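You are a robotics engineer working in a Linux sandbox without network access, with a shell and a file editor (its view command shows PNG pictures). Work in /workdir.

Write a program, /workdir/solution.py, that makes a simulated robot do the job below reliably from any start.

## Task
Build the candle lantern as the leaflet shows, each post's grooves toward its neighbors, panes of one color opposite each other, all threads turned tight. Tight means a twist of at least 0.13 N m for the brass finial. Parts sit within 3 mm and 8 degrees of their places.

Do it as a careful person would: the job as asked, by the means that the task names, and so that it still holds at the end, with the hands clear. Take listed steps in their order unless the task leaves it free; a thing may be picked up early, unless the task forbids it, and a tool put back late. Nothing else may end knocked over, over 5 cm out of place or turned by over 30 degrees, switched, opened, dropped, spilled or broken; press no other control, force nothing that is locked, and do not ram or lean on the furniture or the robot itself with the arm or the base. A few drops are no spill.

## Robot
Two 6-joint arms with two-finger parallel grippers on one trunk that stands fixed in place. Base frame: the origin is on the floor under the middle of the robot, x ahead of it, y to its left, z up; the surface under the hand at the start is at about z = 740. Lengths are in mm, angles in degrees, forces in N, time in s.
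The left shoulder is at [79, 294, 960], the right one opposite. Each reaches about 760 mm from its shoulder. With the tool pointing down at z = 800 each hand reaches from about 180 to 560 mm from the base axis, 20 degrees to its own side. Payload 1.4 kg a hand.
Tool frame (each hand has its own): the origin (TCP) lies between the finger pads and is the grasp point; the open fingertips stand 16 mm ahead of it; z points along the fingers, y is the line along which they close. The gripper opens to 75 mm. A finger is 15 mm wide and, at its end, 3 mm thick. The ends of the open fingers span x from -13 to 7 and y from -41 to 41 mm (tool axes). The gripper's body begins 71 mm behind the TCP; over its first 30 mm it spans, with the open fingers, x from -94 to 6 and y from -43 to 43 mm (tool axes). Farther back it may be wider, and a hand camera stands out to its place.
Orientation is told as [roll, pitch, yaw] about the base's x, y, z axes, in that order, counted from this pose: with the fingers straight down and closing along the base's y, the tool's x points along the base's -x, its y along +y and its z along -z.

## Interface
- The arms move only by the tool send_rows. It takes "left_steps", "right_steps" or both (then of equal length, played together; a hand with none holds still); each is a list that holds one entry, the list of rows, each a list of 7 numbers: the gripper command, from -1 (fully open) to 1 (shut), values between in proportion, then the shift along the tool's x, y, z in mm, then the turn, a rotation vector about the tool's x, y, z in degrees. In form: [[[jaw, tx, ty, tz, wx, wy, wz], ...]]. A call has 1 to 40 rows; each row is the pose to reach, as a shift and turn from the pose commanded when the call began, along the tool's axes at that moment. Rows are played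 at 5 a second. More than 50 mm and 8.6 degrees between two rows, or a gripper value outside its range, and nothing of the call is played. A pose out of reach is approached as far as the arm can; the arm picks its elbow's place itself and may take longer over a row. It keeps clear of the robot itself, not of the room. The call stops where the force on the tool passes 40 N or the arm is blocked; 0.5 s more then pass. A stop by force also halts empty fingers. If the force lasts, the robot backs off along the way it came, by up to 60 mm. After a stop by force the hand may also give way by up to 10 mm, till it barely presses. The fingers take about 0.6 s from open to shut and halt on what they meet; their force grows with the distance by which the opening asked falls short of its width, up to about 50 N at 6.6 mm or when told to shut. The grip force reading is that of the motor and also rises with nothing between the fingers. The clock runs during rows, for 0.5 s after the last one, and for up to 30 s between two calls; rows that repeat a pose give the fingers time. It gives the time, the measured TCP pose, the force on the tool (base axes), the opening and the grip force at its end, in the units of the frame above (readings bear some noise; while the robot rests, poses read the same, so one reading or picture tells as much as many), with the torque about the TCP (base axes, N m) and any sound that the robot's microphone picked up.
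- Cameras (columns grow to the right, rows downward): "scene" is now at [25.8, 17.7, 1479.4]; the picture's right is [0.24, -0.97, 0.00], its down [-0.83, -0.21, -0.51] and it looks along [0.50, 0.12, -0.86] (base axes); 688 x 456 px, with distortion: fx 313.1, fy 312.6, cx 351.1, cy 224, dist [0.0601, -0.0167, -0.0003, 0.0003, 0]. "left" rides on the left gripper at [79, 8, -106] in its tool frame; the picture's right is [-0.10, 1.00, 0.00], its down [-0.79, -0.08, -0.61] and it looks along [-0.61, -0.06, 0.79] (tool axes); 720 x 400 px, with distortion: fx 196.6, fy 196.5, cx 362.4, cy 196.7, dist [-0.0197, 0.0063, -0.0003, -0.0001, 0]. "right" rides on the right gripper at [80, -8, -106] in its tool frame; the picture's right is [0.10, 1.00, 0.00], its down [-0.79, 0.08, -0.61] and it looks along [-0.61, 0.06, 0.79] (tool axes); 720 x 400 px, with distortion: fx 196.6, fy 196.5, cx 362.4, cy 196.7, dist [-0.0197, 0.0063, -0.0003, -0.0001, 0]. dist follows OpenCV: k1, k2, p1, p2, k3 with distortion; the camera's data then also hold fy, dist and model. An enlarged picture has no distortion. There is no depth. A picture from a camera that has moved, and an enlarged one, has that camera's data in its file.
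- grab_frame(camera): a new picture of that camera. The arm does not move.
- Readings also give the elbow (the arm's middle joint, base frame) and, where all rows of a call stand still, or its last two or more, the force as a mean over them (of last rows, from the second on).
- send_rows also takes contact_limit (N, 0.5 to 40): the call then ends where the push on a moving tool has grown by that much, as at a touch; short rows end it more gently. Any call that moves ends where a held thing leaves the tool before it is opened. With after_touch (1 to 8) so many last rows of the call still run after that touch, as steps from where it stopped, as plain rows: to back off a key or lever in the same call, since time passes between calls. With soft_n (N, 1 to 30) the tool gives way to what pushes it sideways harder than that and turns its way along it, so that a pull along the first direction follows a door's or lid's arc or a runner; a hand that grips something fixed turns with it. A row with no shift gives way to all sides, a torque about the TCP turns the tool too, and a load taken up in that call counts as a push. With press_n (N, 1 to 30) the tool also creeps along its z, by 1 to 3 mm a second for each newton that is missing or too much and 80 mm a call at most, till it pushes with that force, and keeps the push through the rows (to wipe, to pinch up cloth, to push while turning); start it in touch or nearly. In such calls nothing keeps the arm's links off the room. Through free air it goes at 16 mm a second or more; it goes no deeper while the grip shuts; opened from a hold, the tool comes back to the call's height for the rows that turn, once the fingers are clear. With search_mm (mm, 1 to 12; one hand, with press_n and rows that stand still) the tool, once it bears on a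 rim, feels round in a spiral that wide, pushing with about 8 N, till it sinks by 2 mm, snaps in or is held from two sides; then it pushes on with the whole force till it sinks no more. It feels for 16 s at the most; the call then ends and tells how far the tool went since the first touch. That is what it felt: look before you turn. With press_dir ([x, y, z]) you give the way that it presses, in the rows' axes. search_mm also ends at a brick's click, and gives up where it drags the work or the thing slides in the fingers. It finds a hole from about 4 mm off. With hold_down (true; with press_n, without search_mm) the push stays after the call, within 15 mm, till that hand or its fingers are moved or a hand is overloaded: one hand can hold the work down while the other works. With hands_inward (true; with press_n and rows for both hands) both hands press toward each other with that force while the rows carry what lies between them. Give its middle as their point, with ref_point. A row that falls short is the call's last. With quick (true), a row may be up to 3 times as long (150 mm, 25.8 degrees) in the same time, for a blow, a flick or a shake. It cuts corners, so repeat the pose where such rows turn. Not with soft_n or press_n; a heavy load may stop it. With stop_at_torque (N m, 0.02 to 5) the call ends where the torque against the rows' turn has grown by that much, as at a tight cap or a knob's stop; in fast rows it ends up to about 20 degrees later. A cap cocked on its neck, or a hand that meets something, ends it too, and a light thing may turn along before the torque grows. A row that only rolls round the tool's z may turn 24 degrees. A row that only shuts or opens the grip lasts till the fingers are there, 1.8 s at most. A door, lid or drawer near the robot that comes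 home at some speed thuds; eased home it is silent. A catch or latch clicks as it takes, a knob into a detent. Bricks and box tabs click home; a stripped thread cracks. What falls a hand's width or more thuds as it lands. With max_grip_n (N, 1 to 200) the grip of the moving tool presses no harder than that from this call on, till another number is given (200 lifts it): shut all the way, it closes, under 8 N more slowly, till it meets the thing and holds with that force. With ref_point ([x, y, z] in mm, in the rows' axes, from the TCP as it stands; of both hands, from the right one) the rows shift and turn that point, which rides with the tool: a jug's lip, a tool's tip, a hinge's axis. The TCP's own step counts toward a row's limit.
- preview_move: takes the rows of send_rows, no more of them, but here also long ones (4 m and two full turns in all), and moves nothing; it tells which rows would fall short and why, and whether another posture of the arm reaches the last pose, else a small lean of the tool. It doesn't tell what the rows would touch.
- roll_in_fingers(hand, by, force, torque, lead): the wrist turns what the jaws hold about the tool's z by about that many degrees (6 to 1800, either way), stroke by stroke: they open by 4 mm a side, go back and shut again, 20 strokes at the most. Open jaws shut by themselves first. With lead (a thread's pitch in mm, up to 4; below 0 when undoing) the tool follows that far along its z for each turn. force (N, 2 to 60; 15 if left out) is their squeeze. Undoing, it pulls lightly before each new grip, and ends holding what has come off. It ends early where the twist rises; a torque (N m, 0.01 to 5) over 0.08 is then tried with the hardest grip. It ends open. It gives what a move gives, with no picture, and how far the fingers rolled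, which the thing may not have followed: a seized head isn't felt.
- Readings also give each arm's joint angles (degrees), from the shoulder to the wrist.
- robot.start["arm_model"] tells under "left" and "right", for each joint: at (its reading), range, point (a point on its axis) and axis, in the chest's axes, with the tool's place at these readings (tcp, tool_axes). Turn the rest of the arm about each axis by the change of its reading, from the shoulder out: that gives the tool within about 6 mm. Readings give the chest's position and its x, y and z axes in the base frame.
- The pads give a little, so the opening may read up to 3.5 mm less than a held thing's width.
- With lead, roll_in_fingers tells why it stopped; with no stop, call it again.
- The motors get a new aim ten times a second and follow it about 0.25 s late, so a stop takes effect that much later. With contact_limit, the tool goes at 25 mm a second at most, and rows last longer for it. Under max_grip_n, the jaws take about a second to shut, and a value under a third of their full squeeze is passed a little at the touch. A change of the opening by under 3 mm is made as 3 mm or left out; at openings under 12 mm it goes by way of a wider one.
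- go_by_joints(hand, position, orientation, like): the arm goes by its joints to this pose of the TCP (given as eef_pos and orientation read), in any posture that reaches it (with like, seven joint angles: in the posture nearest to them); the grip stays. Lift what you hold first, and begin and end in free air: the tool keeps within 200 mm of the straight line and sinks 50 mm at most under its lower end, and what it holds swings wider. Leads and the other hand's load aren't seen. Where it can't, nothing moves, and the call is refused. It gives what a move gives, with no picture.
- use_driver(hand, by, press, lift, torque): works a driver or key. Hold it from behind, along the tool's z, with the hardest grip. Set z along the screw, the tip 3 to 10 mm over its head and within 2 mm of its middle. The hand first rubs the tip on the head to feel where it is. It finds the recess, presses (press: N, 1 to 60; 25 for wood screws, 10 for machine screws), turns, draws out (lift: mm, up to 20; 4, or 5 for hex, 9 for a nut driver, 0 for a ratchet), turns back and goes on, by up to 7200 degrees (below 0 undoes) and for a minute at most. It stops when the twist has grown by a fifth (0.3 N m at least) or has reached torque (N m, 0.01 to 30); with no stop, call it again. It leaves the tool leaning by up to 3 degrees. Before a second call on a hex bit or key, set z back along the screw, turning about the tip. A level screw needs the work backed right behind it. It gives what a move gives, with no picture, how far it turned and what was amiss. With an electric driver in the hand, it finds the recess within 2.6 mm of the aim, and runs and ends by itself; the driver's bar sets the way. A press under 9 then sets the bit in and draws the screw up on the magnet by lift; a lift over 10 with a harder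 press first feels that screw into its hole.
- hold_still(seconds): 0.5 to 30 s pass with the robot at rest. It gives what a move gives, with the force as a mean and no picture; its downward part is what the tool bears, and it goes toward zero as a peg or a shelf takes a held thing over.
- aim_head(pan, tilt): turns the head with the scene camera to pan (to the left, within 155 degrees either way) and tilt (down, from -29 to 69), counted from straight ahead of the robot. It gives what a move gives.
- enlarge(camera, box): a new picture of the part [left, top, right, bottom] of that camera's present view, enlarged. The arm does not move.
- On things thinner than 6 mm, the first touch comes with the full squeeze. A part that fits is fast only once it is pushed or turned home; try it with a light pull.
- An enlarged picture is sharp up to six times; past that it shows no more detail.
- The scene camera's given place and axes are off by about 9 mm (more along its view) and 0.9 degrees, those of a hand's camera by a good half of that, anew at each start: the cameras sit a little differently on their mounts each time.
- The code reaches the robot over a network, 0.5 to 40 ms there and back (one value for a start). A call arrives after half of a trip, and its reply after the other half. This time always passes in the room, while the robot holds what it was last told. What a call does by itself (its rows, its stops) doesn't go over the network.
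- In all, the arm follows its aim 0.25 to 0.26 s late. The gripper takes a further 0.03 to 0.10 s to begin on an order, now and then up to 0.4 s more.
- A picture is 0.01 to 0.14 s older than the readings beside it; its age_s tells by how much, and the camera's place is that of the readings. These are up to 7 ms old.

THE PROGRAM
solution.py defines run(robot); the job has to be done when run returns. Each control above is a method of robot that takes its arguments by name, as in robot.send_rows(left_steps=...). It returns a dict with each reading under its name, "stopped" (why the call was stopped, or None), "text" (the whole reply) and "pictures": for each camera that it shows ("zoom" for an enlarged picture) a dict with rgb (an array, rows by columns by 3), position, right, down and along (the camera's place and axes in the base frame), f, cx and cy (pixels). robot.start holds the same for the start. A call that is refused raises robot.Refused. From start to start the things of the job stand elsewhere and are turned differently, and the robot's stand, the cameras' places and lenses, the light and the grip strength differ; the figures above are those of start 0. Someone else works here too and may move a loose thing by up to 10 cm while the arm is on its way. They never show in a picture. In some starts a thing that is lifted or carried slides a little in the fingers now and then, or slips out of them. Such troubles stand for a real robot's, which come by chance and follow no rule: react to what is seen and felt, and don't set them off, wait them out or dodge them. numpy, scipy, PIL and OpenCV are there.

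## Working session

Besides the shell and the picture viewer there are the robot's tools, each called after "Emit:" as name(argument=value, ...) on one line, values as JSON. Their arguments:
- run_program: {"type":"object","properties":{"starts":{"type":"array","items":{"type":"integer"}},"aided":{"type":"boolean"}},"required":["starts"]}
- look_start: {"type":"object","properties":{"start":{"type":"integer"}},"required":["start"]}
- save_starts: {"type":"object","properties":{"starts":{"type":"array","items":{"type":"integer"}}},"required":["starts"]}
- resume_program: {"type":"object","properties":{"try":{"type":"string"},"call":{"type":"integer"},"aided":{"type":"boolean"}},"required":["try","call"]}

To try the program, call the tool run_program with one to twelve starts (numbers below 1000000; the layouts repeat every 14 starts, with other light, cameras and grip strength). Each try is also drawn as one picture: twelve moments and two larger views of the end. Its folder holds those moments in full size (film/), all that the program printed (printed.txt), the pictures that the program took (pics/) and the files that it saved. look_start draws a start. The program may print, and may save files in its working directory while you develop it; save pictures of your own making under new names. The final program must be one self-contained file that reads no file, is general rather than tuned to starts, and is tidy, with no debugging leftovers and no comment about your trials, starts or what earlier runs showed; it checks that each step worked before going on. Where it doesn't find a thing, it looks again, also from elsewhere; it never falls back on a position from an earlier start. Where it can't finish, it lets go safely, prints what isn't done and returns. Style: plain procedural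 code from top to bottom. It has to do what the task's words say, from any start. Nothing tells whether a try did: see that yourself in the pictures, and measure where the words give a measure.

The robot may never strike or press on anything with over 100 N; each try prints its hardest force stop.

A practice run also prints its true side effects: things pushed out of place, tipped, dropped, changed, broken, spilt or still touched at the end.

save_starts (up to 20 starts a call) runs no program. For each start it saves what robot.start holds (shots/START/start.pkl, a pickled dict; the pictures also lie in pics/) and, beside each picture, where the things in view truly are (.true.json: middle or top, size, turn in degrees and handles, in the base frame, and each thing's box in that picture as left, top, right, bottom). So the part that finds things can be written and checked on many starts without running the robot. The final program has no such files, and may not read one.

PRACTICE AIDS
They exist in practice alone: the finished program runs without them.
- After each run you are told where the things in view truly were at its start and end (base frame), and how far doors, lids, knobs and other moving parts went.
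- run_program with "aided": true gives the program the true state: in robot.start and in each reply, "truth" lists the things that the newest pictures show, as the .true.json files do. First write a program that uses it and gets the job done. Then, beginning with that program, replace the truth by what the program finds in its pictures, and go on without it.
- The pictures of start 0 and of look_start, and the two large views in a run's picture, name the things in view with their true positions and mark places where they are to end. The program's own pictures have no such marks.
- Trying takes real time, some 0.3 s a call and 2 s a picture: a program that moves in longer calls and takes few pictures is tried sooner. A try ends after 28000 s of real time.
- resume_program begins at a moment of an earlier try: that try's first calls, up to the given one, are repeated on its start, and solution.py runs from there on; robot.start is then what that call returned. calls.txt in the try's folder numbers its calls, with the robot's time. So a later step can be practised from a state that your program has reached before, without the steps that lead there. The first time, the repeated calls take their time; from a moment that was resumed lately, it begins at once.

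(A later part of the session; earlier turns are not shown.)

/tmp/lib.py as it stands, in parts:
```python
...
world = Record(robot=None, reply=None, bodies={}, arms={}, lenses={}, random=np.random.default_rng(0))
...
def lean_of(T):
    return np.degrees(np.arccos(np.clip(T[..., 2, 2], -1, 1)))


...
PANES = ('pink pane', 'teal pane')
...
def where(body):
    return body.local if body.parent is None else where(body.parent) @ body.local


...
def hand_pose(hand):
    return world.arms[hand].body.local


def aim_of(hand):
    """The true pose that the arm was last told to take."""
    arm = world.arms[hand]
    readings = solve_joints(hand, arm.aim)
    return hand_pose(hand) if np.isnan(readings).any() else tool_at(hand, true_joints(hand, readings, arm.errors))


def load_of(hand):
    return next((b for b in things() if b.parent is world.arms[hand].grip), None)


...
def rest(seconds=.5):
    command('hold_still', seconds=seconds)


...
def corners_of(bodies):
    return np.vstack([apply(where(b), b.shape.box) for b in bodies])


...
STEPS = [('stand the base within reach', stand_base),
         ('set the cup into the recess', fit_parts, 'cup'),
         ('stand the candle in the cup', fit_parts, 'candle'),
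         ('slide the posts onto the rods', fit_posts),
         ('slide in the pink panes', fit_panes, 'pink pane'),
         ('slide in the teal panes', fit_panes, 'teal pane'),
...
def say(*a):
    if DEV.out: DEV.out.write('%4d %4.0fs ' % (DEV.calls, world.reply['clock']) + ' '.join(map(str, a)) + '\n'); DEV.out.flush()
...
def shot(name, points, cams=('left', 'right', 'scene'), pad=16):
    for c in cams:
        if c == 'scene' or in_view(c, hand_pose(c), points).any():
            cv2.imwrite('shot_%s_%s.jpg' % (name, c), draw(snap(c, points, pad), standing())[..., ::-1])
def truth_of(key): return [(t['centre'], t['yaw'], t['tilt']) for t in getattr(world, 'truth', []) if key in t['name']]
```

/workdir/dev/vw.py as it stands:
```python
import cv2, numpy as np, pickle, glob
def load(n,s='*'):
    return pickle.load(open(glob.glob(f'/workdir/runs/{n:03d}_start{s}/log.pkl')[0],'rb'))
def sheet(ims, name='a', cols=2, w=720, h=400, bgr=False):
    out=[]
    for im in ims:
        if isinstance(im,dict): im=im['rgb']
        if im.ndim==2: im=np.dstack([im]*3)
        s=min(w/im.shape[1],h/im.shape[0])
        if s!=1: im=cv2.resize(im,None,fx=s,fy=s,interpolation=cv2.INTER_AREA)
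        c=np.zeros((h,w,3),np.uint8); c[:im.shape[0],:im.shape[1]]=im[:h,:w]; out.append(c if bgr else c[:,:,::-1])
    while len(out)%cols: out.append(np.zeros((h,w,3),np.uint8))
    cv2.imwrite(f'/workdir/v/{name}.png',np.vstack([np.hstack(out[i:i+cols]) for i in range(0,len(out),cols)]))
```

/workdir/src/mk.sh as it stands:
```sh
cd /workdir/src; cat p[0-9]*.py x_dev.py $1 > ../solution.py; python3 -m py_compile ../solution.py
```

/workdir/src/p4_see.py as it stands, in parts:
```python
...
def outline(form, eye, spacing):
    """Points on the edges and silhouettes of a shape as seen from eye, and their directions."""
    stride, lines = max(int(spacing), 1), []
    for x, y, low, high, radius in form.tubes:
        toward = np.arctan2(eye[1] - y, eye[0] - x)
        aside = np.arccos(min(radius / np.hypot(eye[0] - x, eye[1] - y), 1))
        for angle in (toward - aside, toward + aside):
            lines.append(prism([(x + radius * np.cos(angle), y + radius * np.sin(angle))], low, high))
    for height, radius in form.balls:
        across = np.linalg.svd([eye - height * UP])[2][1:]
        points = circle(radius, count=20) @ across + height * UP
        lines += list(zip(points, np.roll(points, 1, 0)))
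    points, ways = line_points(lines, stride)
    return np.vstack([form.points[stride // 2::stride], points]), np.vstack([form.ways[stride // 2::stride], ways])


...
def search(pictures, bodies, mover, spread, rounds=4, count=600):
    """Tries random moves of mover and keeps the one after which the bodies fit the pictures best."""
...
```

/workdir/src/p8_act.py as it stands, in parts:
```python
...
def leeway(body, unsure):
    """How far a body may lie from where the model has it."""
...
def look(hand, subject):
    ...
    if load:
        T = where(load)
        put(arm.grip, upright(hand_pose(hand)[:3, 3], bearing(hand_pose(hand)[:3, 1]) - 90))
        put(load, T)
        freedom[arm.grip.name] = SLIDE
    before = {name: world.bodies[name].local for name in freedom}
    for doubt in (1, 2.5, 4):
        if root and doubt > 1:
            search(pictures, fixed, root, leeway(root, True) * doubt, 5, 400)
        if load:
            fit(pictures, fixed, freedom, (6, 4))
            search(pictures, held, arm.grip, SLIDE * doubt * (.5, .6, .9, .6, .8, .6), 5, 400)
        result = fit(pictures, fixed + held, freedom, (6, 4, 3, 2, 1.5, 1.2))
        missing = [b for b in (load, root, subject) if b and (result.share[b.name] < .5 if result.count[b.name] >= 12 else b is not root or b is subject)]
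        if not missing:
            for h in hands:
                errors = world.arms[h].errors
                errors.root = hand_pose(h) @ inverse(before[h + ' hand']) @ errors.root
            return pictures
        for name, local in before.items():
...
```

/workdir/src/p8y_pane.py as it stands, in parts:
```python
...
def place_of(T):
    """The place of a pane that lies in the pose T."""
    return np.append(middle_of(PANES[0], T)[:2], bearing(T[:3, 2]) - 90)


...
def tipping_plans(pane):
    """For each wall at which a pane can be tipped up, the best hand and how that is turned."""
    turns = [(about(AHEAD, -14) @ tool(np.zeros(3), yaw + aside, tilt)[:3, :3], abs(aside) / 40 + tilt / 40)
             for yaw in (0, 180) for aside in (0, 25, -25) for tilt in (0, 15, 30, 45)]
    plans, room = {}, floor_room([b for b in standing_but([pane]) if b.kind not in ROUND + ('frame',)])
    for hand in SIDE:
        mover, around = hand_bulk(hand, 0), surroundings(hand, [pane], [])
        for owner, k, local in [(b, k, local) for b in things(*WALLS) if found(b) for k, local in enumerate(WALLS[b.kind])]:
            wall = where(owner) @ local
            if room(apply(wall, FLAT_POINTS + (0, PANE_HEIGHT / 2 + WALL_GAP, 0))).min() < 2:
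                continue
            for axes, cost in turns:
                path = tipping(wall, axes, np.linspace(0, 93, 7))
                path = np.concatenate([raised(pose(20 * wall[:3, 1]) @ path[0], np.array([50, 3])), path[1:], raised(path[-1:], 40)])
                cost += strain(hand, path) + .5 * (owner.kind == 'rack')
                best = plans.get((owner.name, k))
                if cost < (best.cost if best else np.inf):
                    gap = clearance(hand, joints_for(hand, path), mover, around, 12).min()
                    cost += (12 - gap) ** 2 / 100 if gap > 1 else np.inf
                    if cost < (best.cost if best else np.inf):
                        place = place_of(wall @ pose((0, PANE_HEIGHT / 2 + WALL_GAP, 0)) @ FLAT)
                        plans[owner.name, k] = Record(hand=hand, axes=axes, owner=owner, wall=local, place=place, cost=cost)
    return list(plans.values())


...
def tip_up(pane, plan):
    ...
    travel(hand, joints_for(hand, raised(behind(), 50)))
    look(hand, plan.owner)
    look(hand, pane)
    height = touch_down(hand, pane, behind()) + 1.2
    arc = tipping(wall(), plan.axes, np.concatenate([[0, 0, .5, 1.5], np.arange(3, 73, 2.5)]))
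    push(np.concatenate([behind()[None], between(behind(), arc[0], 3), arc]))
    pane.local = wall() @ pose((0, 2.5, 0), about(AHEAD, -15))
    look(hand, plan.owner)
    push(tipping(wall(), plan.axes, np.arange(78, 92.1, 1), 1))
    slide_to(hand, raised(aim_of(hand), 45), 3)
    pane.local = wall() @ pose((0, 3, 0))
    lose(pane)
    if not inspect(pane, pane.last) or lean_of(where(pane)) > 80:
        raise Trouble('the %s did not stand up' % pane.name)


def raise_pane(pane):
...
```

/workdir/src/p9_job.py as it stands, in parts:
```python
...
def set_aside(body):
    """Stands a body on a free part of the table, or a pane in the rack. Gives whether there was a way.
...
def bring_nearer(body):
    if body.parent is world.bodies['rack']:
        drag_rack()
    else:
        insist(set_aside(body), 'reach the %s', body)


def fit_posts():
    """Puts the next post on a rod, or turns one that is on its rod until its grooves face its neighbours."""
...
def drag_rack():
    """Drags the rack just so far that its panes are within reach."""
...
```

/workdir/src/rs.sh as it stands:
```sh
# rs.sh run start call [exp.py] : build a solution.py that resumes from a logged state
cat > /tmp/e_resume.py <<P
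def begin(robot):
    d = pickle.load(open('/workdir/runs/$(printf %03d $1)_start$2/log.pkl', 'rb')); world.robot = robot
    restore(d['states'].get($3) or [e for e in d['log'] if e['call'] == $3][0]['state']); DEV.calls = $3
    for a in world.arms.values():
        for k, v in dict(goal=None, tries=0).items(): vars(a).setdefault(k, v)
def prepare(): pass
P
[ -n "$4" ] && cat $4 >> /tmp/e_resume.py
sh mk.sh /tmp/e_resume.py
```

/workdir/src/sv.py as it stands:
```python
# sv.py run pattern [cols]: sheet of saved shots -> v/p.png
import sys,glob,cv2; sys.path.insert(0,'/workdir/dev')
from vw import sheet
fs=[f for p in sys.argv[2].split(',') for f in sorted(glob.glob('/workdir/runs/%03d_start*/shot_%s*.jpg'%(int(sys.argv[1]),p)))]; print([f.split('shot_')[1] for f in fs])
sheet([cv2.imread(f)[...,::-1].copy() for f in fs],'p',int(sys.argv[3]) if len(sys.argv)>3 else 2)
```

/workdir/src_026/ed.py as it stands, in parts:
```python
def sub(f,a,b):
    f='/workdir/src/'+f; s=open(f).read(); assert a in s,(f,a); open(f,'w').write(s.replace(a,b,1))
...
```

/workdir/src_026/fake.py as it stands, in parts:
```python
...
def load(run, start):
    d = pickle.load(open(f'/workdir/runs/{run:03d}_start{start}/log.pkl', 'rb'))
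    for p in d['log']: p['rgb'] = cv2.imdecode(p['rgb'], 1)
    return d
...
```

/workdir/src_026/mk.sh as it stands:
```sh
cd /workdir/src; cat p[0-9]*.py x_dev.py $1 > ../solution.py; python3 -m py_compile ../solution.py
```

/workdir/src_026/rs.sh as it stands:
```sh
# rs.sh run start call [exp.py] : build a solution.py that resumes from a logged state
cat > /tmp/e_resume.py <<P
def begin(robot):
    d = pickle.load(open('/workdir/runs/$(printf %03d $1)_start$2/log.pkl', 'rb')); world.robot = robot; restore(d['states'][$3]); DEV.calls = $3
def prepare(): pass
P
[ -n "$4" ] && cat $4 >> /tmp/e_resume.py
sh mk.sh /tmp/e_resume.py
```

```bash
cd /workdir/src; cut -c1-220 ../runs/033_start84/trace.txt | tail -n +10; python3 sv.py 33 t,u 3
```

```text
 270  378s   drag_pane [360.8 147.6  -1.2] [([365.0, 144.0, 742.0], -1.0, 90), ([482.0, 456.0, 808.0], -53.0, 2), ([355.0, 214.0, 742.0], 1.0, 90)]
 270  378s tip_up left base [362.6 142.2  -1.2] 0.262904710440486 None
 275  384s   look l n2 base 0.93/855 drift 0.9/0.1 off 1.6 at [329.6   6.4 740.   -0.   -0.  -91.2]
 278  385s   look l n2 pane 2 0.79/448 drift 1.4/0.1 off 0.7 at [358.7  88.6 741.8   2.6 127.6 126.3]
 280  388s   feel_way left 0.0 [ 0.9 -0.8  1.1]
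 281  390s    STOP in row 9 touch  [0.4 0.6 0.9]
 282  391s    STOP in row 3 touch  [-1.   0.1  0.1]
 282  391s   feel_way left 5.1 [-1.   0.1  0.1]
 282  391s   touch_down -1.3
 283  393s tip 0 [ 0.4  0.1 -0.2] [353.3 200.6 756.8] [355.3 199.4 756.9]
 284  396s tip 8 [ 0.9  2.2 -1.5] [353.3 197.8 765.6] [355.1 192.9 768.1]
 285  396s [([365.0, 132.0, 747.0], -1.0, 86), ([482.0, 456.0, 808.0], -53.0, 2), ([365.0, 133.0, 742.0], -1.0, 90), ([365.0, 144.0, 742.0], -1.0, 90)] [([336.0, 2.0, 820.0], -91.0, 0)]
 286  398s tip 16 [-0.1  1.1 -0.4] [353.1 187.5 805.1] [354.9 182.2 807. ]
 287  400s tip 24 [0.  1.5 1.4] [353.2 164.2 836.7] [354.4 158.9 839.1]
 288  400s [([365.0, 115.0, 783.0], -1.0, 45), ([482.0, 456.0, 808.0], -53.0, 2), ([365.0, 126.0, 767.0], -1.0, 65), ([365.0, 132.0, 747.0], -1.0, 86), ([365.0, 133.0, 742.0], -1.0, 90)] [([336.0, 2.0, 820.0], -91.0, 0)]
 289  402s tip 32 [-0.9  0.1  0.9] [351.3 128.7 858.3] [353.7 126.  860.9]
 290  403s tip 40 [-2.   0.6 -0.4] [351.9 117.8 863.7] [353.5 116.8 864.4]
 291  403s [([366.0, 91.0, 797.0], -1.0, 17), ([482.0, 456.0, 808.0], -53.0, 2), ([366.0, 97.0, 795.0], -1.0, 23), ([365.0, 115.0, 783.0], -1.0, 45), ([365.0, 126.0, 767.0], -1.0, 65)] [([336.0, 2.0, 820.0], -91.0, 0)]
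 294  404s   look l n2 base 0.92/955 drift 0.9/0.1 off 0.8 at [329.5   5.8 740.   -0.   -0.  -91.3]
 298  416s   watch left dist 230 along 0.99
 300  424s   watch right dist 273 along 0.95
 303  424s    likeliest pane 2 3 [1.22, 1.21, 0.77, 0.75] [359.  71. 799.  10.] [360.  71. 799. 170.] [357.  54. 791. 144.]
 303  424s   recognise pane 2 True [359.2  70.8 798.9] lean 11 fallen None score 1.21 TRUE [([365.0, 67.0, 799.0], -1.0, 10)]
 303  424s pane [[  1.    0.   -0.  359.5]
 [ -0.    1.   -0.2  81.7]
 [  0.    0.2   1.  740.4]
 [  0.    0.    0.    1. ]] [([365.0, 67.0, 799.0], -1.0, 10), ([482.0, 456.0, 808.0], -53.0, 2)]
 306  424s carry pane 2 left tilt 40 cost 2.2 to [ 0.  22.5  8.   0.   0.   0. ] real 79
 312  441s   look l n2 pane 2 0.88/201 drift 0.3/0.0 off 0.4 at [360.   80.9 739.9  10.3  -0.1  -1.4]
 314  445s   feel_way left 0.0 [-0.7 -0.7  1.3]
 315  447s   feel_way left 0.0 [0.3 0.2 0.8]
 317  450s   take width 4.1
 321  471s   watch right dist 274 along 0.56
 325  472s   look l n3 pane 2 0.84/287 rack 0.84/798 drift 0.7/0.2 off 0.8 slide [   0.     1.7   -0.9    0.9 -139.4    0.4] miss [ -2.   -0.2 133.2  -0.5   0.   -0.4]
 327  478s   feel_way left 0.0 [-0.5  0.3  0.4]
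 331  478s   look l n3 pane 2 0.76/339 rack 0.84/1322 drift 0.7/0.3 off 0.4 slide [   0.1    0.1   -0.1    0.1 -139.6    0.2] miss [-1.3  0.1 33.4 -0.2 -0.3  0.3]
 333  481s   feel_way left 0.0 [-0.3  0.4 -0.3]
 337  482s   look l n3 pane 2 0.75/340 rack 0.82/1321 drift 0.9/0.4 off 0.3 slide [   0.2    0.    -0.1    0.  -140.1    0.2] miss [ 0.1  0.3 25.2 -0.   0.1  0.2]
 338  484s   feel_way left 0.0 [-0.7  0.2  0.2]
 339  486s   feel_way left 0.0 [-0.1  0.7  0.3]
 343  487s   look l n3 pane 2 0.83/310 rack 0.80/1365 drift 0.3/0.4 off 0.2 slide [  -0.2   -0.1    0.     0.2 -140.     0.2] miss [ 0.3 -0.4 12.6 -0.1  0.1  0.2]
 344  488s   feel_way left 0.0 [-0.1  0.3 -0.5]
 345  491s    STOP in row 9 touch  [0.6 0.8 1.9]
 345  491s   feel_way left 2.8 [0.6 0.8 1.9]
 351  494s   look TROUBLE the pane 2 is not where it was
 351  494s   carry TROUBLE the pane 2 is not where it was
 351  494s   persist TROUBLE the pane 2 is not where it was
 351  494s END real 155 cpu 20 MB 245
['t08_scene.jpg', 't24_scene.jpg', 't40_scene.jpg', 'u_left.jpg', 'u_right.jpg', 'u_scene.jpg']
```

```bash
cd /workdir/src; cat > e_pane3.py <<'EOF'
def exp():
    pane = world.bodies['pane 2']
    raise_pane(pane); say('pane', where(pane).round(2), truth_of('teal')[:1]); shot('u', corners_of([pane, world.bodies['base']]))
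_play = play
def play(hand, joints, **o):
    if len(joints) == 15 and world.arms[hand].jaw > .99 and not load_of(hand) and getattr(DEV, 'tipping', 0):
        for i in range(0, len(joints), 3):
            r = _play(hand, joints[i:i + 3], **o); say('tip', i, world.arms[hand].force, hand_pose(hand)[:3, 3], aim_of(hand)[:3, 3], truth_of('teal')[:1])
        rest(3); shot('t%d' % DEV.calls, corners_of([world.bodies['pane 2']]), ['scene', 'left'], 8); say(truth_of('teal')[:1])
        return r
    return _play(hand, joints, **o)
MORE = dict(drag_pane=(lambda p, q: (place_of(where(p)), '->', q), lambda r, p, q: (place_of(where(p)), truth_of('teal'))), tip_up=(lambda p, q: (vars(q)['hand'], q.owner.name, q.place, q.cost, setattr(DEV, 'tipping', 1)),), touch_down=(None, lambda r, *a: ('%.1f' % r,)))
STEPS[:] = [('x', exp)]
def persist(step): step()
def clear_hands(): pass
EOF
sh rs.sh 29 84 256 e_pane3.py
```

```text
(no output)
```

Emit:
resume_program(try="029_start84", call=256, aided=true)

```text
start 84: the program ran to its end; ended at 437 s after 57 calls; force stops 0; side effects: none; picture: runs/034_start84/film.png
truly, at the start (base frame, mm): lantern base middle [500.0, 213.0, 820.0], turned -87.0 degrees; grooved post middle [552.0, 37.0, 814.0], turned -85.0 degrees; grooved post middle [556.0, -13.0, 814.0], turned -85.0 degrees; grooved post middle [561.0, -62.0, 814.0], turned -85.0 degrees; grooved post middle [565.0, -112.0, 814.0], turned -85.0 degrees; candle cup middle [603.0, 373.0, 749.0], turned -162.0 degrees; pillar candle middle [349.0, 234.0, 774.0], turned 71.0 degrees; pink pane middle [370.0, 373.0, 808.0], turned -53.0 degrees; teal pane middle [442.0, 427.0, 808.0], turned -53.0 degrees; pink pane middle [410.0, 403.0,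 808.0], turned -53.0 degrees; teal pane middle [482.0, 456.0, 808.0], turned -53.0 degrees; top frame middle [356.0, -18.0, 745.0], turned -120.0 degrees; brass finial middle [415.0, -203.0, 752.0], turned -11.0 degrees; brass finial middle [615.0, 93.0, 752.0], turned 78.0 degrees; brass finial middle [497.0, -207.0, 752.0], turned 117.0 degrees; brass finial middle [669.0, -161.0, 752.0], turned -103.0 degrees
truly, at the end (base frame, mm): lantern base middle [336.0, 2.0, 820.0], turned -91.0 degrees; grooved post middle [552.0, 37.0, 814.0], turned -85.0 degrees; grooved post middle [556.0, -13.0, 814.0], turned -85.0 degrees; grooved post middle [561.0, -62.0, 814.0], turned -85.0 degrees; grooved post middle [565.0, -112.0, 814.0], turned -85.0 degrees; candle cup middle [336.0, 2.0, 765.0], turned -149.0 degrees; pillar candle middle [336.0, 1.0, 794.0], turned 54.0 degrees; pink pane middle [370.0, 373.0, 808.0], turned -53.0 degrees; teal pane middle [366.0, 67.0, 799.0], turned -1.0 degrees; pink pane middle [410.0, 403.0, 808.0], turned -53.0 degrees; teal pane middle [482.0, 456.0, 808.0], turned -53.0 degrees; top frame middle [412.0, -383.0, 745.0], turned 150.0 degrees; brass finial middle [415.0, -203.0, 752.0], turned -11.0 degrees; brass finial middle [615.0, 93.0, 752.0], turned 78.0 degrees; brass finial middle [497.0, -207.0, 752.0], turned 117.0 degrees; brass finial middle [669.0, -161.0, 752.0], turned -103.0 degrees
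```

```bash
cd /workdir/src; cut -c1-220 ../runs/034_start84/trace.txt | tail -n +18; python3 sv.py 34 t,u 3
```

```text
 282  391s   touch_down -1.2
 287  402s   look l n2 base 0.94/954 drift 1.5/0.1 off 1.1 at [329.5   5.8 740.    0.   -0.  -91.3]
 288  403s tip 0 [-0.4  0.   0. ] [354.3 103.5 869.5] [353.9 103.8 869. ] [([366.0, 83.0, 799.0], -1.0, 9)]
 289  404s tip 3 [-0.6 -0.5  0.3] [353.3  96.6 870. ] [353.7  97.8 869.7] [([366.0, 80.0, 800.0], -1.0, 6)]
 290  405s tip 6 [-0.2  1.5 -0.4] [353.2  90.2 869.9] [353.6  91.8 870.2] [([366.0, 76.0, 800.0], -1.0, 2)]
 291  406s tip 9 [-1.3  0.8 -0.5] [352.7  84.  870.9] [353.5  85.8 870.3] [([366.0, 73.0, 800.0], -1.0, 1)]
 292  408s tip 12 [-0.1  0.2  1.4] [353.1  79.6 870.7] [353.3  79.7 870.2] [([366.0, 67.0, 799.0], -1.0, 10)]
 295  411s [([366.0, 67.0, 799.0], -1.0, 10)]
 296  412s tip 0 [-0.4 -0.1 -1.6] [352.   79.  877.5] [353.3  79.7 879.2] [([366.0, 67.0, 799.0], -1.0, 10)]
 297  414s tip 3 [0.  0.3 0.2] [351.9  79.1 886.9] [353.3  79.7 888.2] [([366.0, 67.0, 799.0], -1.0, 10)]
 298  415s tip 6 [-0.3  0.2  0.5] [352.7  78.6 895.7] [353.3  79.7 897.2] [([366.0, 67.0, 799.0], -1.0, 10)]
 299  416s tip 9 [0.8 0.  0.6] [352.9  78.7 904.7] [353.3  79.7 906.2] [([366.0, 67.0, 799.0], -1.0, 10)]
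 300  417s tip 12 [0.3 0.  0. ] [353.   78.6 914.3] [353.3  79.7 915.2] [([366.0, 67.0, 799.0], -1.0, 10)]
 303  420s [([366.0, 67.0, 799.0], -1.0, 10)]
 305  425s   watch left dist 229 along 0.99
 307  433s   watch right dist 275 along 0.95
 310  433s    likeliest pane 2 3 [1.22, 1.22, 0.74, 0.7] [360.  71. 799.  10.] [360.  71. 799. 169.] [358.  55. 791. 142.]
 310  433s   recognise pane 2 True [359.8  70.9 799.1] lean 11 fallen None score 1.17 TRUE [([366.0, 67.0, 799.0], -1.0, 10)]
 310  433s pane [[ -1.   -0.   -0.  360. ]
 [  0.   -1.   -0.2  81.8]
 [  0.   -0.2   1.  740.6]
 [  0.    0.    0.    1. ]] [([366.0, 67.0, 799.0], -1.0, 10)]
 313  433s END real 81 cpu 13 MB 215
['t293_left.jpg', 't293_scene.jpg', 't301_left.jpg', 't301_scene.jpg', 'u_left.jpg', 'u_right.jpg', 'u_scene.jpg']
```

```bash
cd /workdir/src; python3 - <<'EOF'
from ed import *
sub('p8y_pane.py','np.arange(78, 92.1, 1), 1))','np.arange(78, 90.1, 1), 0))')
sub('p8y_pane.py','np.linspace(0, 93, 7)','np.linspace(0, 90, 7)')
sub('p8_act.py','''            search(pictures, fixed, root, leeway(root, True) * doubt, 5, 400)
''','''            search(pictures, fixed, root, leeway(root, True) * doubt, 5, 400)
            if subject is not root:
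                search(pictures, [subject], subject, leeway(subject, True) * doubt / 2, 4, 300)
''')
sub('p4_see.py','np.arccos(min(radius / np.hypot(eye[0] - x, eye[1] - y), 1))','np.arccos(radius / max(np.hypot(eye[0] - x, eye[1] - y), radius))')
sub('p9_job.py','''        drag_rack()
    else:
''','''        drag_rack()
    elif body.kind in PANES:
        if not set_aside(body):
            raise_pane(body)
    else:
''')
EOF
cat > e_pane4.py <<'EOF'
MORE = dict(drag_pane=(lambda p, q: (place_of(where(p)), '->', q), lambda r, p, q: (place_of(where(p)), lean_of(where(p)), truth_of(p.kind)[:2])), tip_up=(lambda p, q: (vars(q)['hand'], q.owner.name, q.place, q.cost),), touch_down=(None, lambda r, *a: ('%.1f' % r,)))
_tip_up = tip_up
def tip_up(pane, plan):
    shot('t%d' % DEV.calls, corners_of([pane, plan.owner]), ['scene']); _tip_up(pane, plan); shot('t%d' % DEV.calls, corners_of([pane, plan.owner]), ['scene'])
STEPS[:] = STEPS[4:6]
def clear_hands(): pass
EOF
tail -20 ../runs/028_start64/trace.txt | cut -c1-250; python3 - <<'EOF'
import pickle
d=pickle.load(open('/workdir/runs/028_start64/log.pkl','rb')); print(sorted(d['states']))
EOF
sh rs.sh 28 64 539 e_pane4.py
```

```text
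 514  671s persist exp 
 529  677s   find_lost scene [('pane 1', [([551.0, 3.0, 746.0], 133.0, 94)])]
 529  677s    likeliest pane 1 1 [0.92, 0.91, 0.86, 0.84, 0.83, 0.8, 0.78, 0.76] [536.  12. 776.  86.] [517.   5. 800. 112.] [521.   4. 788.  63.]
 531  689s   watch left dist 244 along 1.00
 533  696s   watch right dist 240 along 0.97
 536  696s    likeliest pane 1 3 [1.36, 1.32, 0.86, 0.84] [550.   3. 746.  87.] [551.   3. 746.  93.] [565.  16. 746.  93.]
 536  696s   recognise pane 1 True [550.6   3.5 746.2] lean 86 fallen None score 1.33 TRUE [([551.0, 3.0, 746.0], 133.0, 94)]
 538  710s pane [[  0.7   0.1   0.7 506.9]
 [ -0.7   0.1   0.7 -36.6]
 [ -0.   -1.    0.1 741.7]
 [  0.    0.    0.    1. ]] [('rack', array([632.1, 136.8, 740. ]), np.float64(-169.0)), ('holder', array([ 428.4, -268. ,  740. ]), np.float64(-135.0)), ('base', array([391. , -17.5, 740. ]), np.float64(180.0)), ('frame', array([ 628.7, -103.6,  740
 539  710s END real 536 cpu 9 MB 317
[514, 539]
```

Emit:
resume_program(try="028_start64", call=539, aided=true)

```text
start 64: the program ran to its end; ended at 1896 s after 681 calls; force stops 0; side effects: none; picture: runs/035_start64/film.png
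truly, at the start (base frame, mm): lantern base middle [452.0, -3.0, 820.0], turned 28.0 degrees; grooved post middle [484.0, -216.0, 814.0], turned -135.0 degrees; grooved post middle [449.0, -251.0, 814.0], turned -135.0 degrees; grooved post middle [414.0, -286.0, 814.0], turned -135.0 degrees; grooved post middle [378.0, -322.0, 814.0], turned -135.0 degrees; candle cup middle [527.0, 169.0, 749.0], turned -65.0 degrees; pillar candle middle [589.0, 97.0, 774.0], turned -176.0 degrees; pink pane middle [676.0, 180.0, 808.0], turned -137.0 degrees; teal pane middle [737.0, 114.0, 808.0], turned -137.0 degrees; pink pane middle [710.0, 143.0, 808.0], turned -137.0 degrees; teal pane middle [771.0, 77.0, 808.0], turned -137.0 degrees; top frame middle [630.0, -103.0, 745.0], turned -137.0 degrees; brass finial middle [549.0, -263.0, 752.0], turned -54.0 degrees; brass finial middle [309.0, -297.0, 752.0], turned 71.0 degrees; brass finial middle [354.0, -241.0, 752.0], turned -80.0 degrees; brass finial middle [367.0, -88.0, 752.0], turned 34.0 degrees
truly, at the end (base frame, mm): lantern base middle [391.0, -19.0, 820.0], turned 0.0 degrees; grooved post middle [341.0, 31.0, 818.0], turned -91.0 degrees; grooved post middle [341.0, -69.0, 818.0], turned 1.0 degrees; grooved post middle [441.0, 31.0, 818.0], turned -180.0 degrees; grooved post middle [442.0, -69.0, 818.0], turned 91.0 degrees; candle cup middle [392.0, -18.0, 765.0], turned -155.0 degrees; pillar candle middle [391.0, -19.0, 794.0], turned 147.0 degrees; pink pane middle [441.0, -19.0, 820.0], turned 90.0 degrees; teal pane middle [650.0, 126.0, 808.0], turned -168.0 degrees; pink pane middle [528.0, 155.0, 742.0], turned 102.0 degrees; top frame middle [630.0, -103.0, 745.0], turned -137.0 degrees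; brass finial middle [549.0, -263.0, 752.0], turned -54.0 degrees; brass finial middle [309.0, -297.0, 752.0], turned 71.0 degrees; brass finial middle [354.0, -241.0, 752.0], turned -80.0 degrees; brass finial middle [305.0, -156.0, 752.0], turned 33.0 degrees; pane holder middle [648.0, 145.0, 754.0], turned -168.0 degrees
Trying again: something is in the way of the fingers at the pane 1
Trying again: the left arm was stopped: it fell short
Trying again: the left arm was stopped: it fell short
Trying again: the left arm was stopped: it fell short
Trying again: the left arm was stopped: it fell short
Trying again: the left arm was stopped: it fell short
Trying again: the pane 1 did not stand up
Trying again: the pane 1 did not stand up
Trying again: the pane 1 did not stand up
Trying again: the pane 1 did not stand up
Trying again: the pane 1 did not stand up
Giving up: the pane 1 did not stand up. Not done: slide in the pink panes; slide in the teal panes.
```

```bash
cd /workdir/src; grep -v "feel_way\|touch  " ../runs/035_start64/trace.txt | cut -c1-200 | head -70; python3 sv.py 35 t 2
```

```text
 539  710s persist fit_panes 
 539  710s drag_pane [550.6   3.5 -47.4] -> [532.1  -3.2 -31.5]
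 544  727s   look r n2 pane 1 0.94/286 drift 1.2/0.1 off 1.8 at [507.  -36.4 740.7 -80.   35.  -38.7]
 548  732s   touch_down 0.8
 553  737s   look r n2 pane 1 0.57/268 drift 0.3/0.2 off 0.0 at [503.3 -43.  737.5 -82.8  36.7 -30.2]
 553  737s   drag_pane [544.    0.4 -43.1] 89.184785782752 [([441.0, -19.0, 820.0], 90.0, 0), ([542.0, 0.0, 742.0], 135.0, 90)]
 553  737s drag_pane [544.    0.4 -43.1] -> [532.1  -3.2 -31.5]
 559  756s   look l n2 pane 1 0.75/329 drift 1.6/0.2 off 1.1 at [501.8 -42.7 738.  -83.2  37.3 -32.9]
 562  759s   touch_down TROUBLE something is in the way of the fingers at the pane 1
 562  759s   drag_pane TROUBLE something is in the way of the fingers at the pane 1
 562  759s regroup pane 1 
 578  773s   find_lost scene [('pane 1', [([542.0, 0.0, 742.0], 135.0, 90)])]
 578  773s    likeliest pane 1 1 [1.62, 1.42, 1.36, 1.35, 1.33, 1.32, 1.24, 1.23] [539.   7. 755.  79.] [501.   4. 814. 150.] [538.   3. 751.  98.]
 580  787s   watch left dist 255 along 0.95
 582  794s   watch right dist 251 along 0.96
 585  794s    likeliest pane 1 3 [2.09, 2.07, 1.42, 1.4] [543.   0. 740.  90.] [542.   0. 741.  90.] [557.  13. 739.  92.]
 585  794s   recognise pane 1 True [543.    0.3 740.3] lean 89 fallen None score 2.03 TRUE [([542.0, 0.0, 742.0], 135.0, 90)]
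 587  809s drag_pane [543.    0.3 -45.4] -> [528.9  32.6 -84.3]
 592  826s   look l n2 pane 1 0.92/337 drift 1.1/0.1 off 1.5 at [499.8 -41.7 741.3 -84.2  35.9 -34.6]
 596  832s   touch_down 1.7
 597  835s    ASTRAY [-12.    6.    6.5  -1.   -3.1   0.8] [ 25.9  62.4  58.7  42.4  66.1 -50.6] [ 26.1  63.   58.5  38.8  64.4 -49.9] ["left joints allow a turn about the tool's z of: [60.0, -170.0]"
 598  836s    ASTRAY [-11.9   6.    6.5  -1.   -3.1   0.8] [ 25.9  62.4  58.7  42.4  66.1 -50.6] [ 26.1  63.   58.5  38.8  64.4 -49.9] []
 599  837s    ASTRAY [12.7 -7.   4.   1.3  3.1 -1.1] [ 26.   59.2  54.2  46.9  64.4 -49.9] [ 26.2  60.3  53.6  49.7  65.9 -50. ] ["left joints allow a turn about the tool's z of: [60.0, -170.0]"]
 600  838s    ASTRAY [12.9 -7.   4.1  1.3  3.1 -1.1] [ 26.   59.2  54.2  46.9  64.4 -49.9] [ 26.2  60.3  53.6  49.6  65.9 -50. ] []
 600  838s   drag_pane TROUBLE the left arm was stopped: it fell short
 600  838s regroup None 
 616  850s   find_lost scene [('pane 1', [([535.0, 22.0, 742.0], 126.0, 90)])]
 616  850s    likeliest pane 1 1 [1.6, 1.58, 1.42, 1.42, 1.42, 1.42, 1.33, 1.28] [534.  26. 752.  81.] [531.  25. 754.  97.] [547.  39. 757.  83.]
 618  863s   watch left dist 249 along 0.99
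 620  870s   watch right dist 229 along 0.94
 623  870s    likeliest pane 1 3 [1.73, 1.68, 1.31, 1.2] [536.  22. 741.  90.] [535.  22. 741.  90.] [551.  34. 741.  89.]
 623  870s   recognise pane 1 True [535.6  22.  741.1] lean 90 fallen None score 1.72 TRUE [([535.0, 22.0, 742.0], 126.0, 90)]
 625  886s drag_pane [535.6  22.  -54.1] -> [532.3  25.  -74.9]
 630  902s   look l n2 pane 1 0.74/360 drift 0.7/0.1 off 1.1 at [487.  -12.6 741.6  49.3  94.6  95.3]
 634  908s   touch_down 1.0
 636  912s    ASTRAY [ 9.6 -4.1  4.3  1.1  2.  -0.7] [ 26.4  58.4  55.9  43.6  67.1 -39.4] [ 26.4  59.5  55.3  45.5  67.5 -39.6] ["left joints allow a turn about the tool's z of: [70.0, -160.0]"]
 637  913s    ASTRAY [ 9.7 -4.1  4.5  1.   2.  -0.8] [ 26.4  58.4  55.9  43.6  67.1 -39.4] [ 26.4  59.5  55.4  45.4  67.6 -39.5] []
 637  913s   drag_pane TROUBLE the left arm was stopped: it fell short
 637  913s regroup None 
 653  924s   find_lost scene [('pane 1', [([535.0, 22.0, 742.0], 126.0, 90)])]
 653  924s    likeliest pane 1 1 [1.58, 1.56, 1.46, 1.38, 1.34, 1.28, 1.26, 1.2] [533.  26. 750.  97.] [535.  25. 750.  83.] [511.  18. 772. 101.]
 655  937s   watch left dist 242 along 0.97
 657  944s   watch right dist 225 along 1.00
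 660  944s    likeliest pane 1 3 [1.78, 1.73, 1.3, 1.05] [536.  22. 741.  90.] [535.  22. 741.  90.] [552.  33. 741.  89.]
 660  944s   recognise pane 1 True [535.7  21.4 741.3] lean 90 fallen None score 1.75 TRUE [([535.0, 22.0, 742.0], 126.0, 90)]
 662  960s drag_pane [535.7  21.4 -54.1] -> [527.5  39.9 -77.2]
 667  976s   look l n2 pane 1 0.80/357 drift 1.0/0.1 off 0.7 at [487.  -12.4 741.6  49.3  94.7  95.1]
 671  982s   touch_down 0.7
 672  984s    ASTRAY [-11.3   7.6   6.   -1.3  -3.    1. ] [ 24.7  63.4  56.6  47.   63.8 -59.9] [ 25.   63.9  56.4  43.6  61.9 -59.3] ["left joints allow a turn about the tool's z of: [50.0, -180.0]"
 673  985s    ASTRAY [-11.3   7.6   6.   -1.3  -3.    1. ] [ 24.7  63.4  56.6  47.   63.8 -59.9] [ 25.   63.9  56.4  43.6  61.9 -59.3] []
 674  986s    ASTRAY [11.7 -5.8  3.9  1.4  2.7 -1.1] [ 24.9  60.3  51.8  51.8  61.9 -59.4] [ 25.   61.7  50.7  54.5  63.6 -59.6] ["left joints allow a turn about the tool's z of: [50.0, -60.0]"]
 675  988s    ASTRAY [11.8 -5.8  4.1  1.3  2.7 -1.1] [ 24.9  60.3  51.8  51.8  61.9 -59.4] [ 25.   61.6  50.8  54.3  63.6 -59.5] []
 675  988s   drag_pane TROUBLE the left arm was stopped: it fell short
 675  988s regroup None 
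 691  999s   find_lost scene [('pane 1', [([535.0, 26.0, 742.0], 124.0, 90)])]
 691  999s    likeliest pane 1 1 [1.66, 1.58, 1.48, 1.38, 1.34, 1.32, 1.3, 1.29] [534.  30. 751.  96.] [534.  30. 753.  82.] [519.  25. 763.  87.]
 693 1012s   watch left dist 240 along 0.96
 695 1019s   watch right dist 253 along 0.98
 698 1019s    likeliest pane 1 3 [2.06, 2.01, 1.41, 1.38] [535.  26. 742.  90.] [535.  26. 742.  90.] [553.  37. 740.  90.]
 698 1019s   recognise pane 1 True [534.5  26.1 741.8] lean 90 fallen None score 2.05 TRUE [([535.0, 26.0, 742.0], 124.0, 90)]
 700 1034s drag_pane [534.5  26.1 -55.8] -> [532.   33.3 -78.7]
 705 1049s   look l n2 pane 1 0.66/366 drift 0.8/0.1 off 0.5 at [485.2  -7.  741.9  50.2  93.4  94. ]
 709 1055s   touch_down 1.2
 710 1058s    ASTRAY [-8.7  3.6  6.  -0.6 -2.7  0.3] [ 25.7  61.8  60.   39.9  67.4 -44.9] [ 25.8  62.1  60.3  36.6  66.  -44.1] ["left joints allow a turn about the tool's z of: [70.0, -170.0]"]
 711 1059s    ASTRAY [-8.7  3.6  6.  -0.6 -2.7  0.3] [ 25.7  61.8  60.   39.9  67.4 -44.9] [ 25.8  62.1  60.3  36.6  66.  -44.1] []
 712 1060s    ASTRAY [11.2 -3.9  4.5  0.7  2.5 -1. ] [ 25.8  58.2  56.2  44.7  66.  -44.2] [ 25.8  59.3  55.7  46.5  67.2 -44.1] ["left joints allow a turn about the tool's z of: [70.0, -170.0]"]
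 713 1061s    ASTRAY [11.2 -3.8  4.5  0.7  2.5 -1. ] [ 25.8  58.2  56.2  44.7  66.  -44.2] [ 25.8  59.3  55.7  46.5  67.2 -44.1] []
 713 1061s   drag_pane TROUBLE the left arm was stopped: it fell short
 713 1061s regroup None 
 729 1072s   find_lost scene [('pane 1', [([535.0, 27.0, 742.0], 124.0, 90)])]
['t1021_scene.jpg', 't1073_scene.jpg', 't1127_scene.jpg', 't1194_scene.jpg', 't862_scene.jpg', 't970_scene.jpg']
```

```bash
cd /workdir/src; grep -v "feel_way\|touch  \|likeliest\|watch\|find_lost" ../runs/035_start64/trace.txt | cut -c1-170 | tail -n +56 | head -60
```

```text
 752 1132s drag_pane [ 535.7   27.5 -237.3] -> [ 530.    41.8 -253.8]
 757 1136s   look l n2 pane 1 0.78/372 drift 0.9/0.1 off 1.4 at [585.5  59.6 740.6 -50.5 -92.9  92.6]
 761 1142s   touch_down 1.7
 766 1147s   look l n2 pane 1 0.73/361 drift 1.9/0.2 off 0.0 at [588.   59.4 737.9 -51.2 -92.   93.2]
 766 1147s   drag_pane [ 537.8   27.4 -237.5] 89.61525776428056 [([441.0, -19.0, 820.0], 91.0, 0), ([535.0, 27.0, 742.0], 123.0, 90)]
 766 1147s drag_pane [ 537.8   27.4 -237.5] -> [ 530.    41.8 -253.8]
 771 1150s   look l n2 pane 1 0.57/364 drift 1.8/0.2 off 1.1 at [586.7  59.5 739.5 -52.5 -91.8  94.1]
 775 1156s   touch_down 5.1
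 780 1160s   look l n2 pane 1 0.63/350 drift 2.7/0.2 off 0.0 at [588.8  59.2 735.2 -50.2 -88.4  93.3]
 780 1160s   drag_pane [ 537.8   28.8 -239.2] 86.87178489916184 [([441.0, -19.0, 820.0], 91.0, 0), ([534.0, 28.0, 742.0], 123.0, 90)]
 780 1160s drag_pane [ 537.8   28.8 -239.2] -> [ 530.    41.8 -253.8]
 785 1165s   look l n2 pane 1 0.54/373 drift 1.8/0.1 off 0.7 at [587.4  59.9 738.4 -52.2 -90.   93.9]
 789 1171s   touch_down 4.6
 794 1175s   look l n2 pane 1 0.63/366 drift 2.8/0.2 off 0.0 at [586.6  60.  739.5 -50.3 -91.7  92.1]
 794 1175s   drag_pane [ 536.1   28.5 -238. ] 89.4267930997507 [([441.0, -19.0, 820.0], 91.0, 0), ([534.0, 28.0, 742.0], 123.0, 90)]
 794 1175s drag_pane [ 536.1   28.5 -238. ] -> [ 506.6  153.2 -258.5]
 799 1178s   look l n2 pane 1 0.84/370 drift 1.8/0.2 off 0.6 at [586.   60.2 739.9 -51.2 -92.2  92.5]
 803 1184s   touch_down 2.5
 804 1188s    ASTRAY [-11.9   7.    6.8  -0.5  -3.2   0.9] [ 13.6  48.5  86.1  32.5  64.1 -57.2] [ 13.7  49.5  85.1  29.9  61.7 -56.7] ["left joints allow a turn about th
 805 1189s    ASTRAY [-11.8   6.9   6.8  -0.5  -3.2   0.9] [ 13.6  48.5  86.1  32.5  64.1 -57.2] [ 13.7  49.5  85.1  29.9  61.7 -56.7] []
 806 1190s    ASTRAY [11.4 -5.5  1.8  1.   3.1 -1. ] [ 13.7  44.3  82.   38.2  61.7 -56.8] [ 13.8  45.1  81.6  40.6  63.8 -57. ] ["left joints allow a turn about the tool
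 807 1192s    ASTRAY [11.5 -5.4  1.9  1.   3.1 -1. ] [ 13.7  44.3  82.   38.2  61.7 -56.8] [ 13.8  45.1  81.6  40.6  63.8 -57. ] []
 807 1192s   drag_pane TROUBLE the left arm was stopped: it fell short
 807 1192s regroup None 
 830 1221s   recognise pane 1 True [511.1 107.9 741.5] lean 90 fallen None score 2.19 TRUE [([511.0, 108.0, 742.0], 116.0, 90)]
 832 1236s    ASTRAY [-7.1  8.1  2.3 -0.8 -0.5 -0.7] [-84.5 -16.6 103.5  60.9  91.   -0.4] [-82.9 -15.4 102.4  60.3  91.    0.2] ["right joints allow a turn about the too
 833 1237s    ASTRAY [-7.1  8.   2.4 -0.8 -0.5 -0.7] [-84.5 -16.6 103.5  60.9  91.   -0.4] [-83.  -15.4 102.5  60.3  91.    0.2] []
 834 1238s drag_pane [511.1 107.9 -64.6] -> [ 511.1  152.6 -256. ]
 839 1254s   look l n2 pane 1 0.88/535 drift 1.4/0.1 off 0.9 at [457.2  82.5 740.9  55.8  86.8  88.7]
 843 1261s   touch_down 0.9
 848 1266s   look l n2 pane 1 0.79/435 drift 2.4/0.2 off 0.0 at [456.4 122.6 740.5  59.9  81.3  82.3]
 848 1266s   drag_pane [513.2 140.3 -72.6] 89.38133003401863 [([440.0, -19.0, 820.0], 91.0, 0), ([513.0, 140.0, 742.0], 108.0, 90)]
 848 1266s drag_pane [513.2 140.3 -72.6] -> [ 511.1  152.6 -256. ]
 853 1272s   look l n2 pane 1 0.93/315 drift 1.3/0.2 off 1.1 at [457.2 122.5 739.5  59.   80.6  82.8]
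 857 1278s   touch_down 1.3
 862 1282s   look l n2 pane 1 0.92/436 drift 0.8/0.3 off 0.0 at [455.1 128.1 739.7  59.8  79.5  81.7]
 862 1282s   drag_pane [512.3 144.4 -74. ] 88.30992709964967 [([440.0, -19.0, 820.0], 91.0, 0), ([511.0, 144.0, 742.0], 106.0, 90)]
 862 1282s tip_up left rack [ 511.1  152.6 -256. ] 1.1379047104405209
 868 1290s   look l n2 rack 0.69/818 drift 1.2/0.3 off 1.1 at [ 638.6  143.3  740.    -0.    -0.  -165.9]
 871 1292s   look l n2 pane 1 0.99/366 drift 2.3/0.4 off 0.4 at [454.6 127.8 740.8  60.8  80.2  82.2]
 874 1297s   touch_down -1.4
 879 1307s   look l n2 rack 0.85/813 drift 0.6/0.1 off 0.8 at [ 639.2  143.4  740.    -0.    -0.  -165.9]
 888 1326s   recognise pane 1 True [520.3 146.9 741.8] lean 90 fallen None score 1.61 TRUE [([519.0, 147.0, 742.0], 104.0, 90)]
 888 1326s   tip_up TROUBLE the pane 1 did not stand up
 888 1326s regroup None 
 912 1361s   recognise pane 1 True [520.1 147.1 741.6] lean 89 fallen None score 2.24 TRUE [([519.0, 147.0, 742.0], 104.0, 90)]
 914 1376s drag_pane [520.1 147.1 -76. ] -> [ 511.4  152.5 -255.9]
 919 1390s   look l n2 pane 1 0.93/391 drift 1.1/0.1 off 1.9 at [463.1 132.8 739.6  60.7  78.   80.6]
 923 1396s   touch_down 1.5
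 928 1400s   look l n2 pane 1 0.83/423 drift 0.9/0.2 off 0.0 at [462.  133.2 738.2  59.3  76.8  82.6]
 928 1400s   drag_pane [519.3 148.6 -74.9] 86.09151212860995 [([441.0, -19.0, 820.0], 90.0, 0), ([518.0, 148.0, 742.0], 105.0, 90)]
 928 1400s drag_pane [519.3 148.6 -74.9] -> [ 511.4  152.5 -255.9]
 933 1402s   look l n2 pane 1 0.87/367 drift 0.7/0.0 off 0.3 at [462.  133.2 738.4  59.3  76.9  82.6]
 937 1409s   touch_down 0.3
 942 1413s   look l n2 pane 1 0.80/425 drift 1.1/0.2 off 0.0 at [461.2 133.4 738.1  58.7  76.4  83.2]
 942 1413s   drag_pane [518.4 149.1 -74.7] 85.3821869057882 [([441.0, -19.0, 820.0], 90.0, 0), ([517.0, 148.0, 742.0], 106.0, 90)]
 942 1413s drag_pane [518.4 149.1 -74.7] -> [ 511.4  152.5 -255.9]
 947 1416s   look l n2 pane 1 0.85/323 drift 1.2/0.1 off 0.2 at [460.8 133.3 738.8  58.5  76.6  82.6]
 951 1423s   touch_down -0.1
 956 1426s   look l n2 pane 1 0.81/306 drift 1.3/0.2 off 0.0 at [461.  134.  737.2  57.1  75.6  82.8]
```

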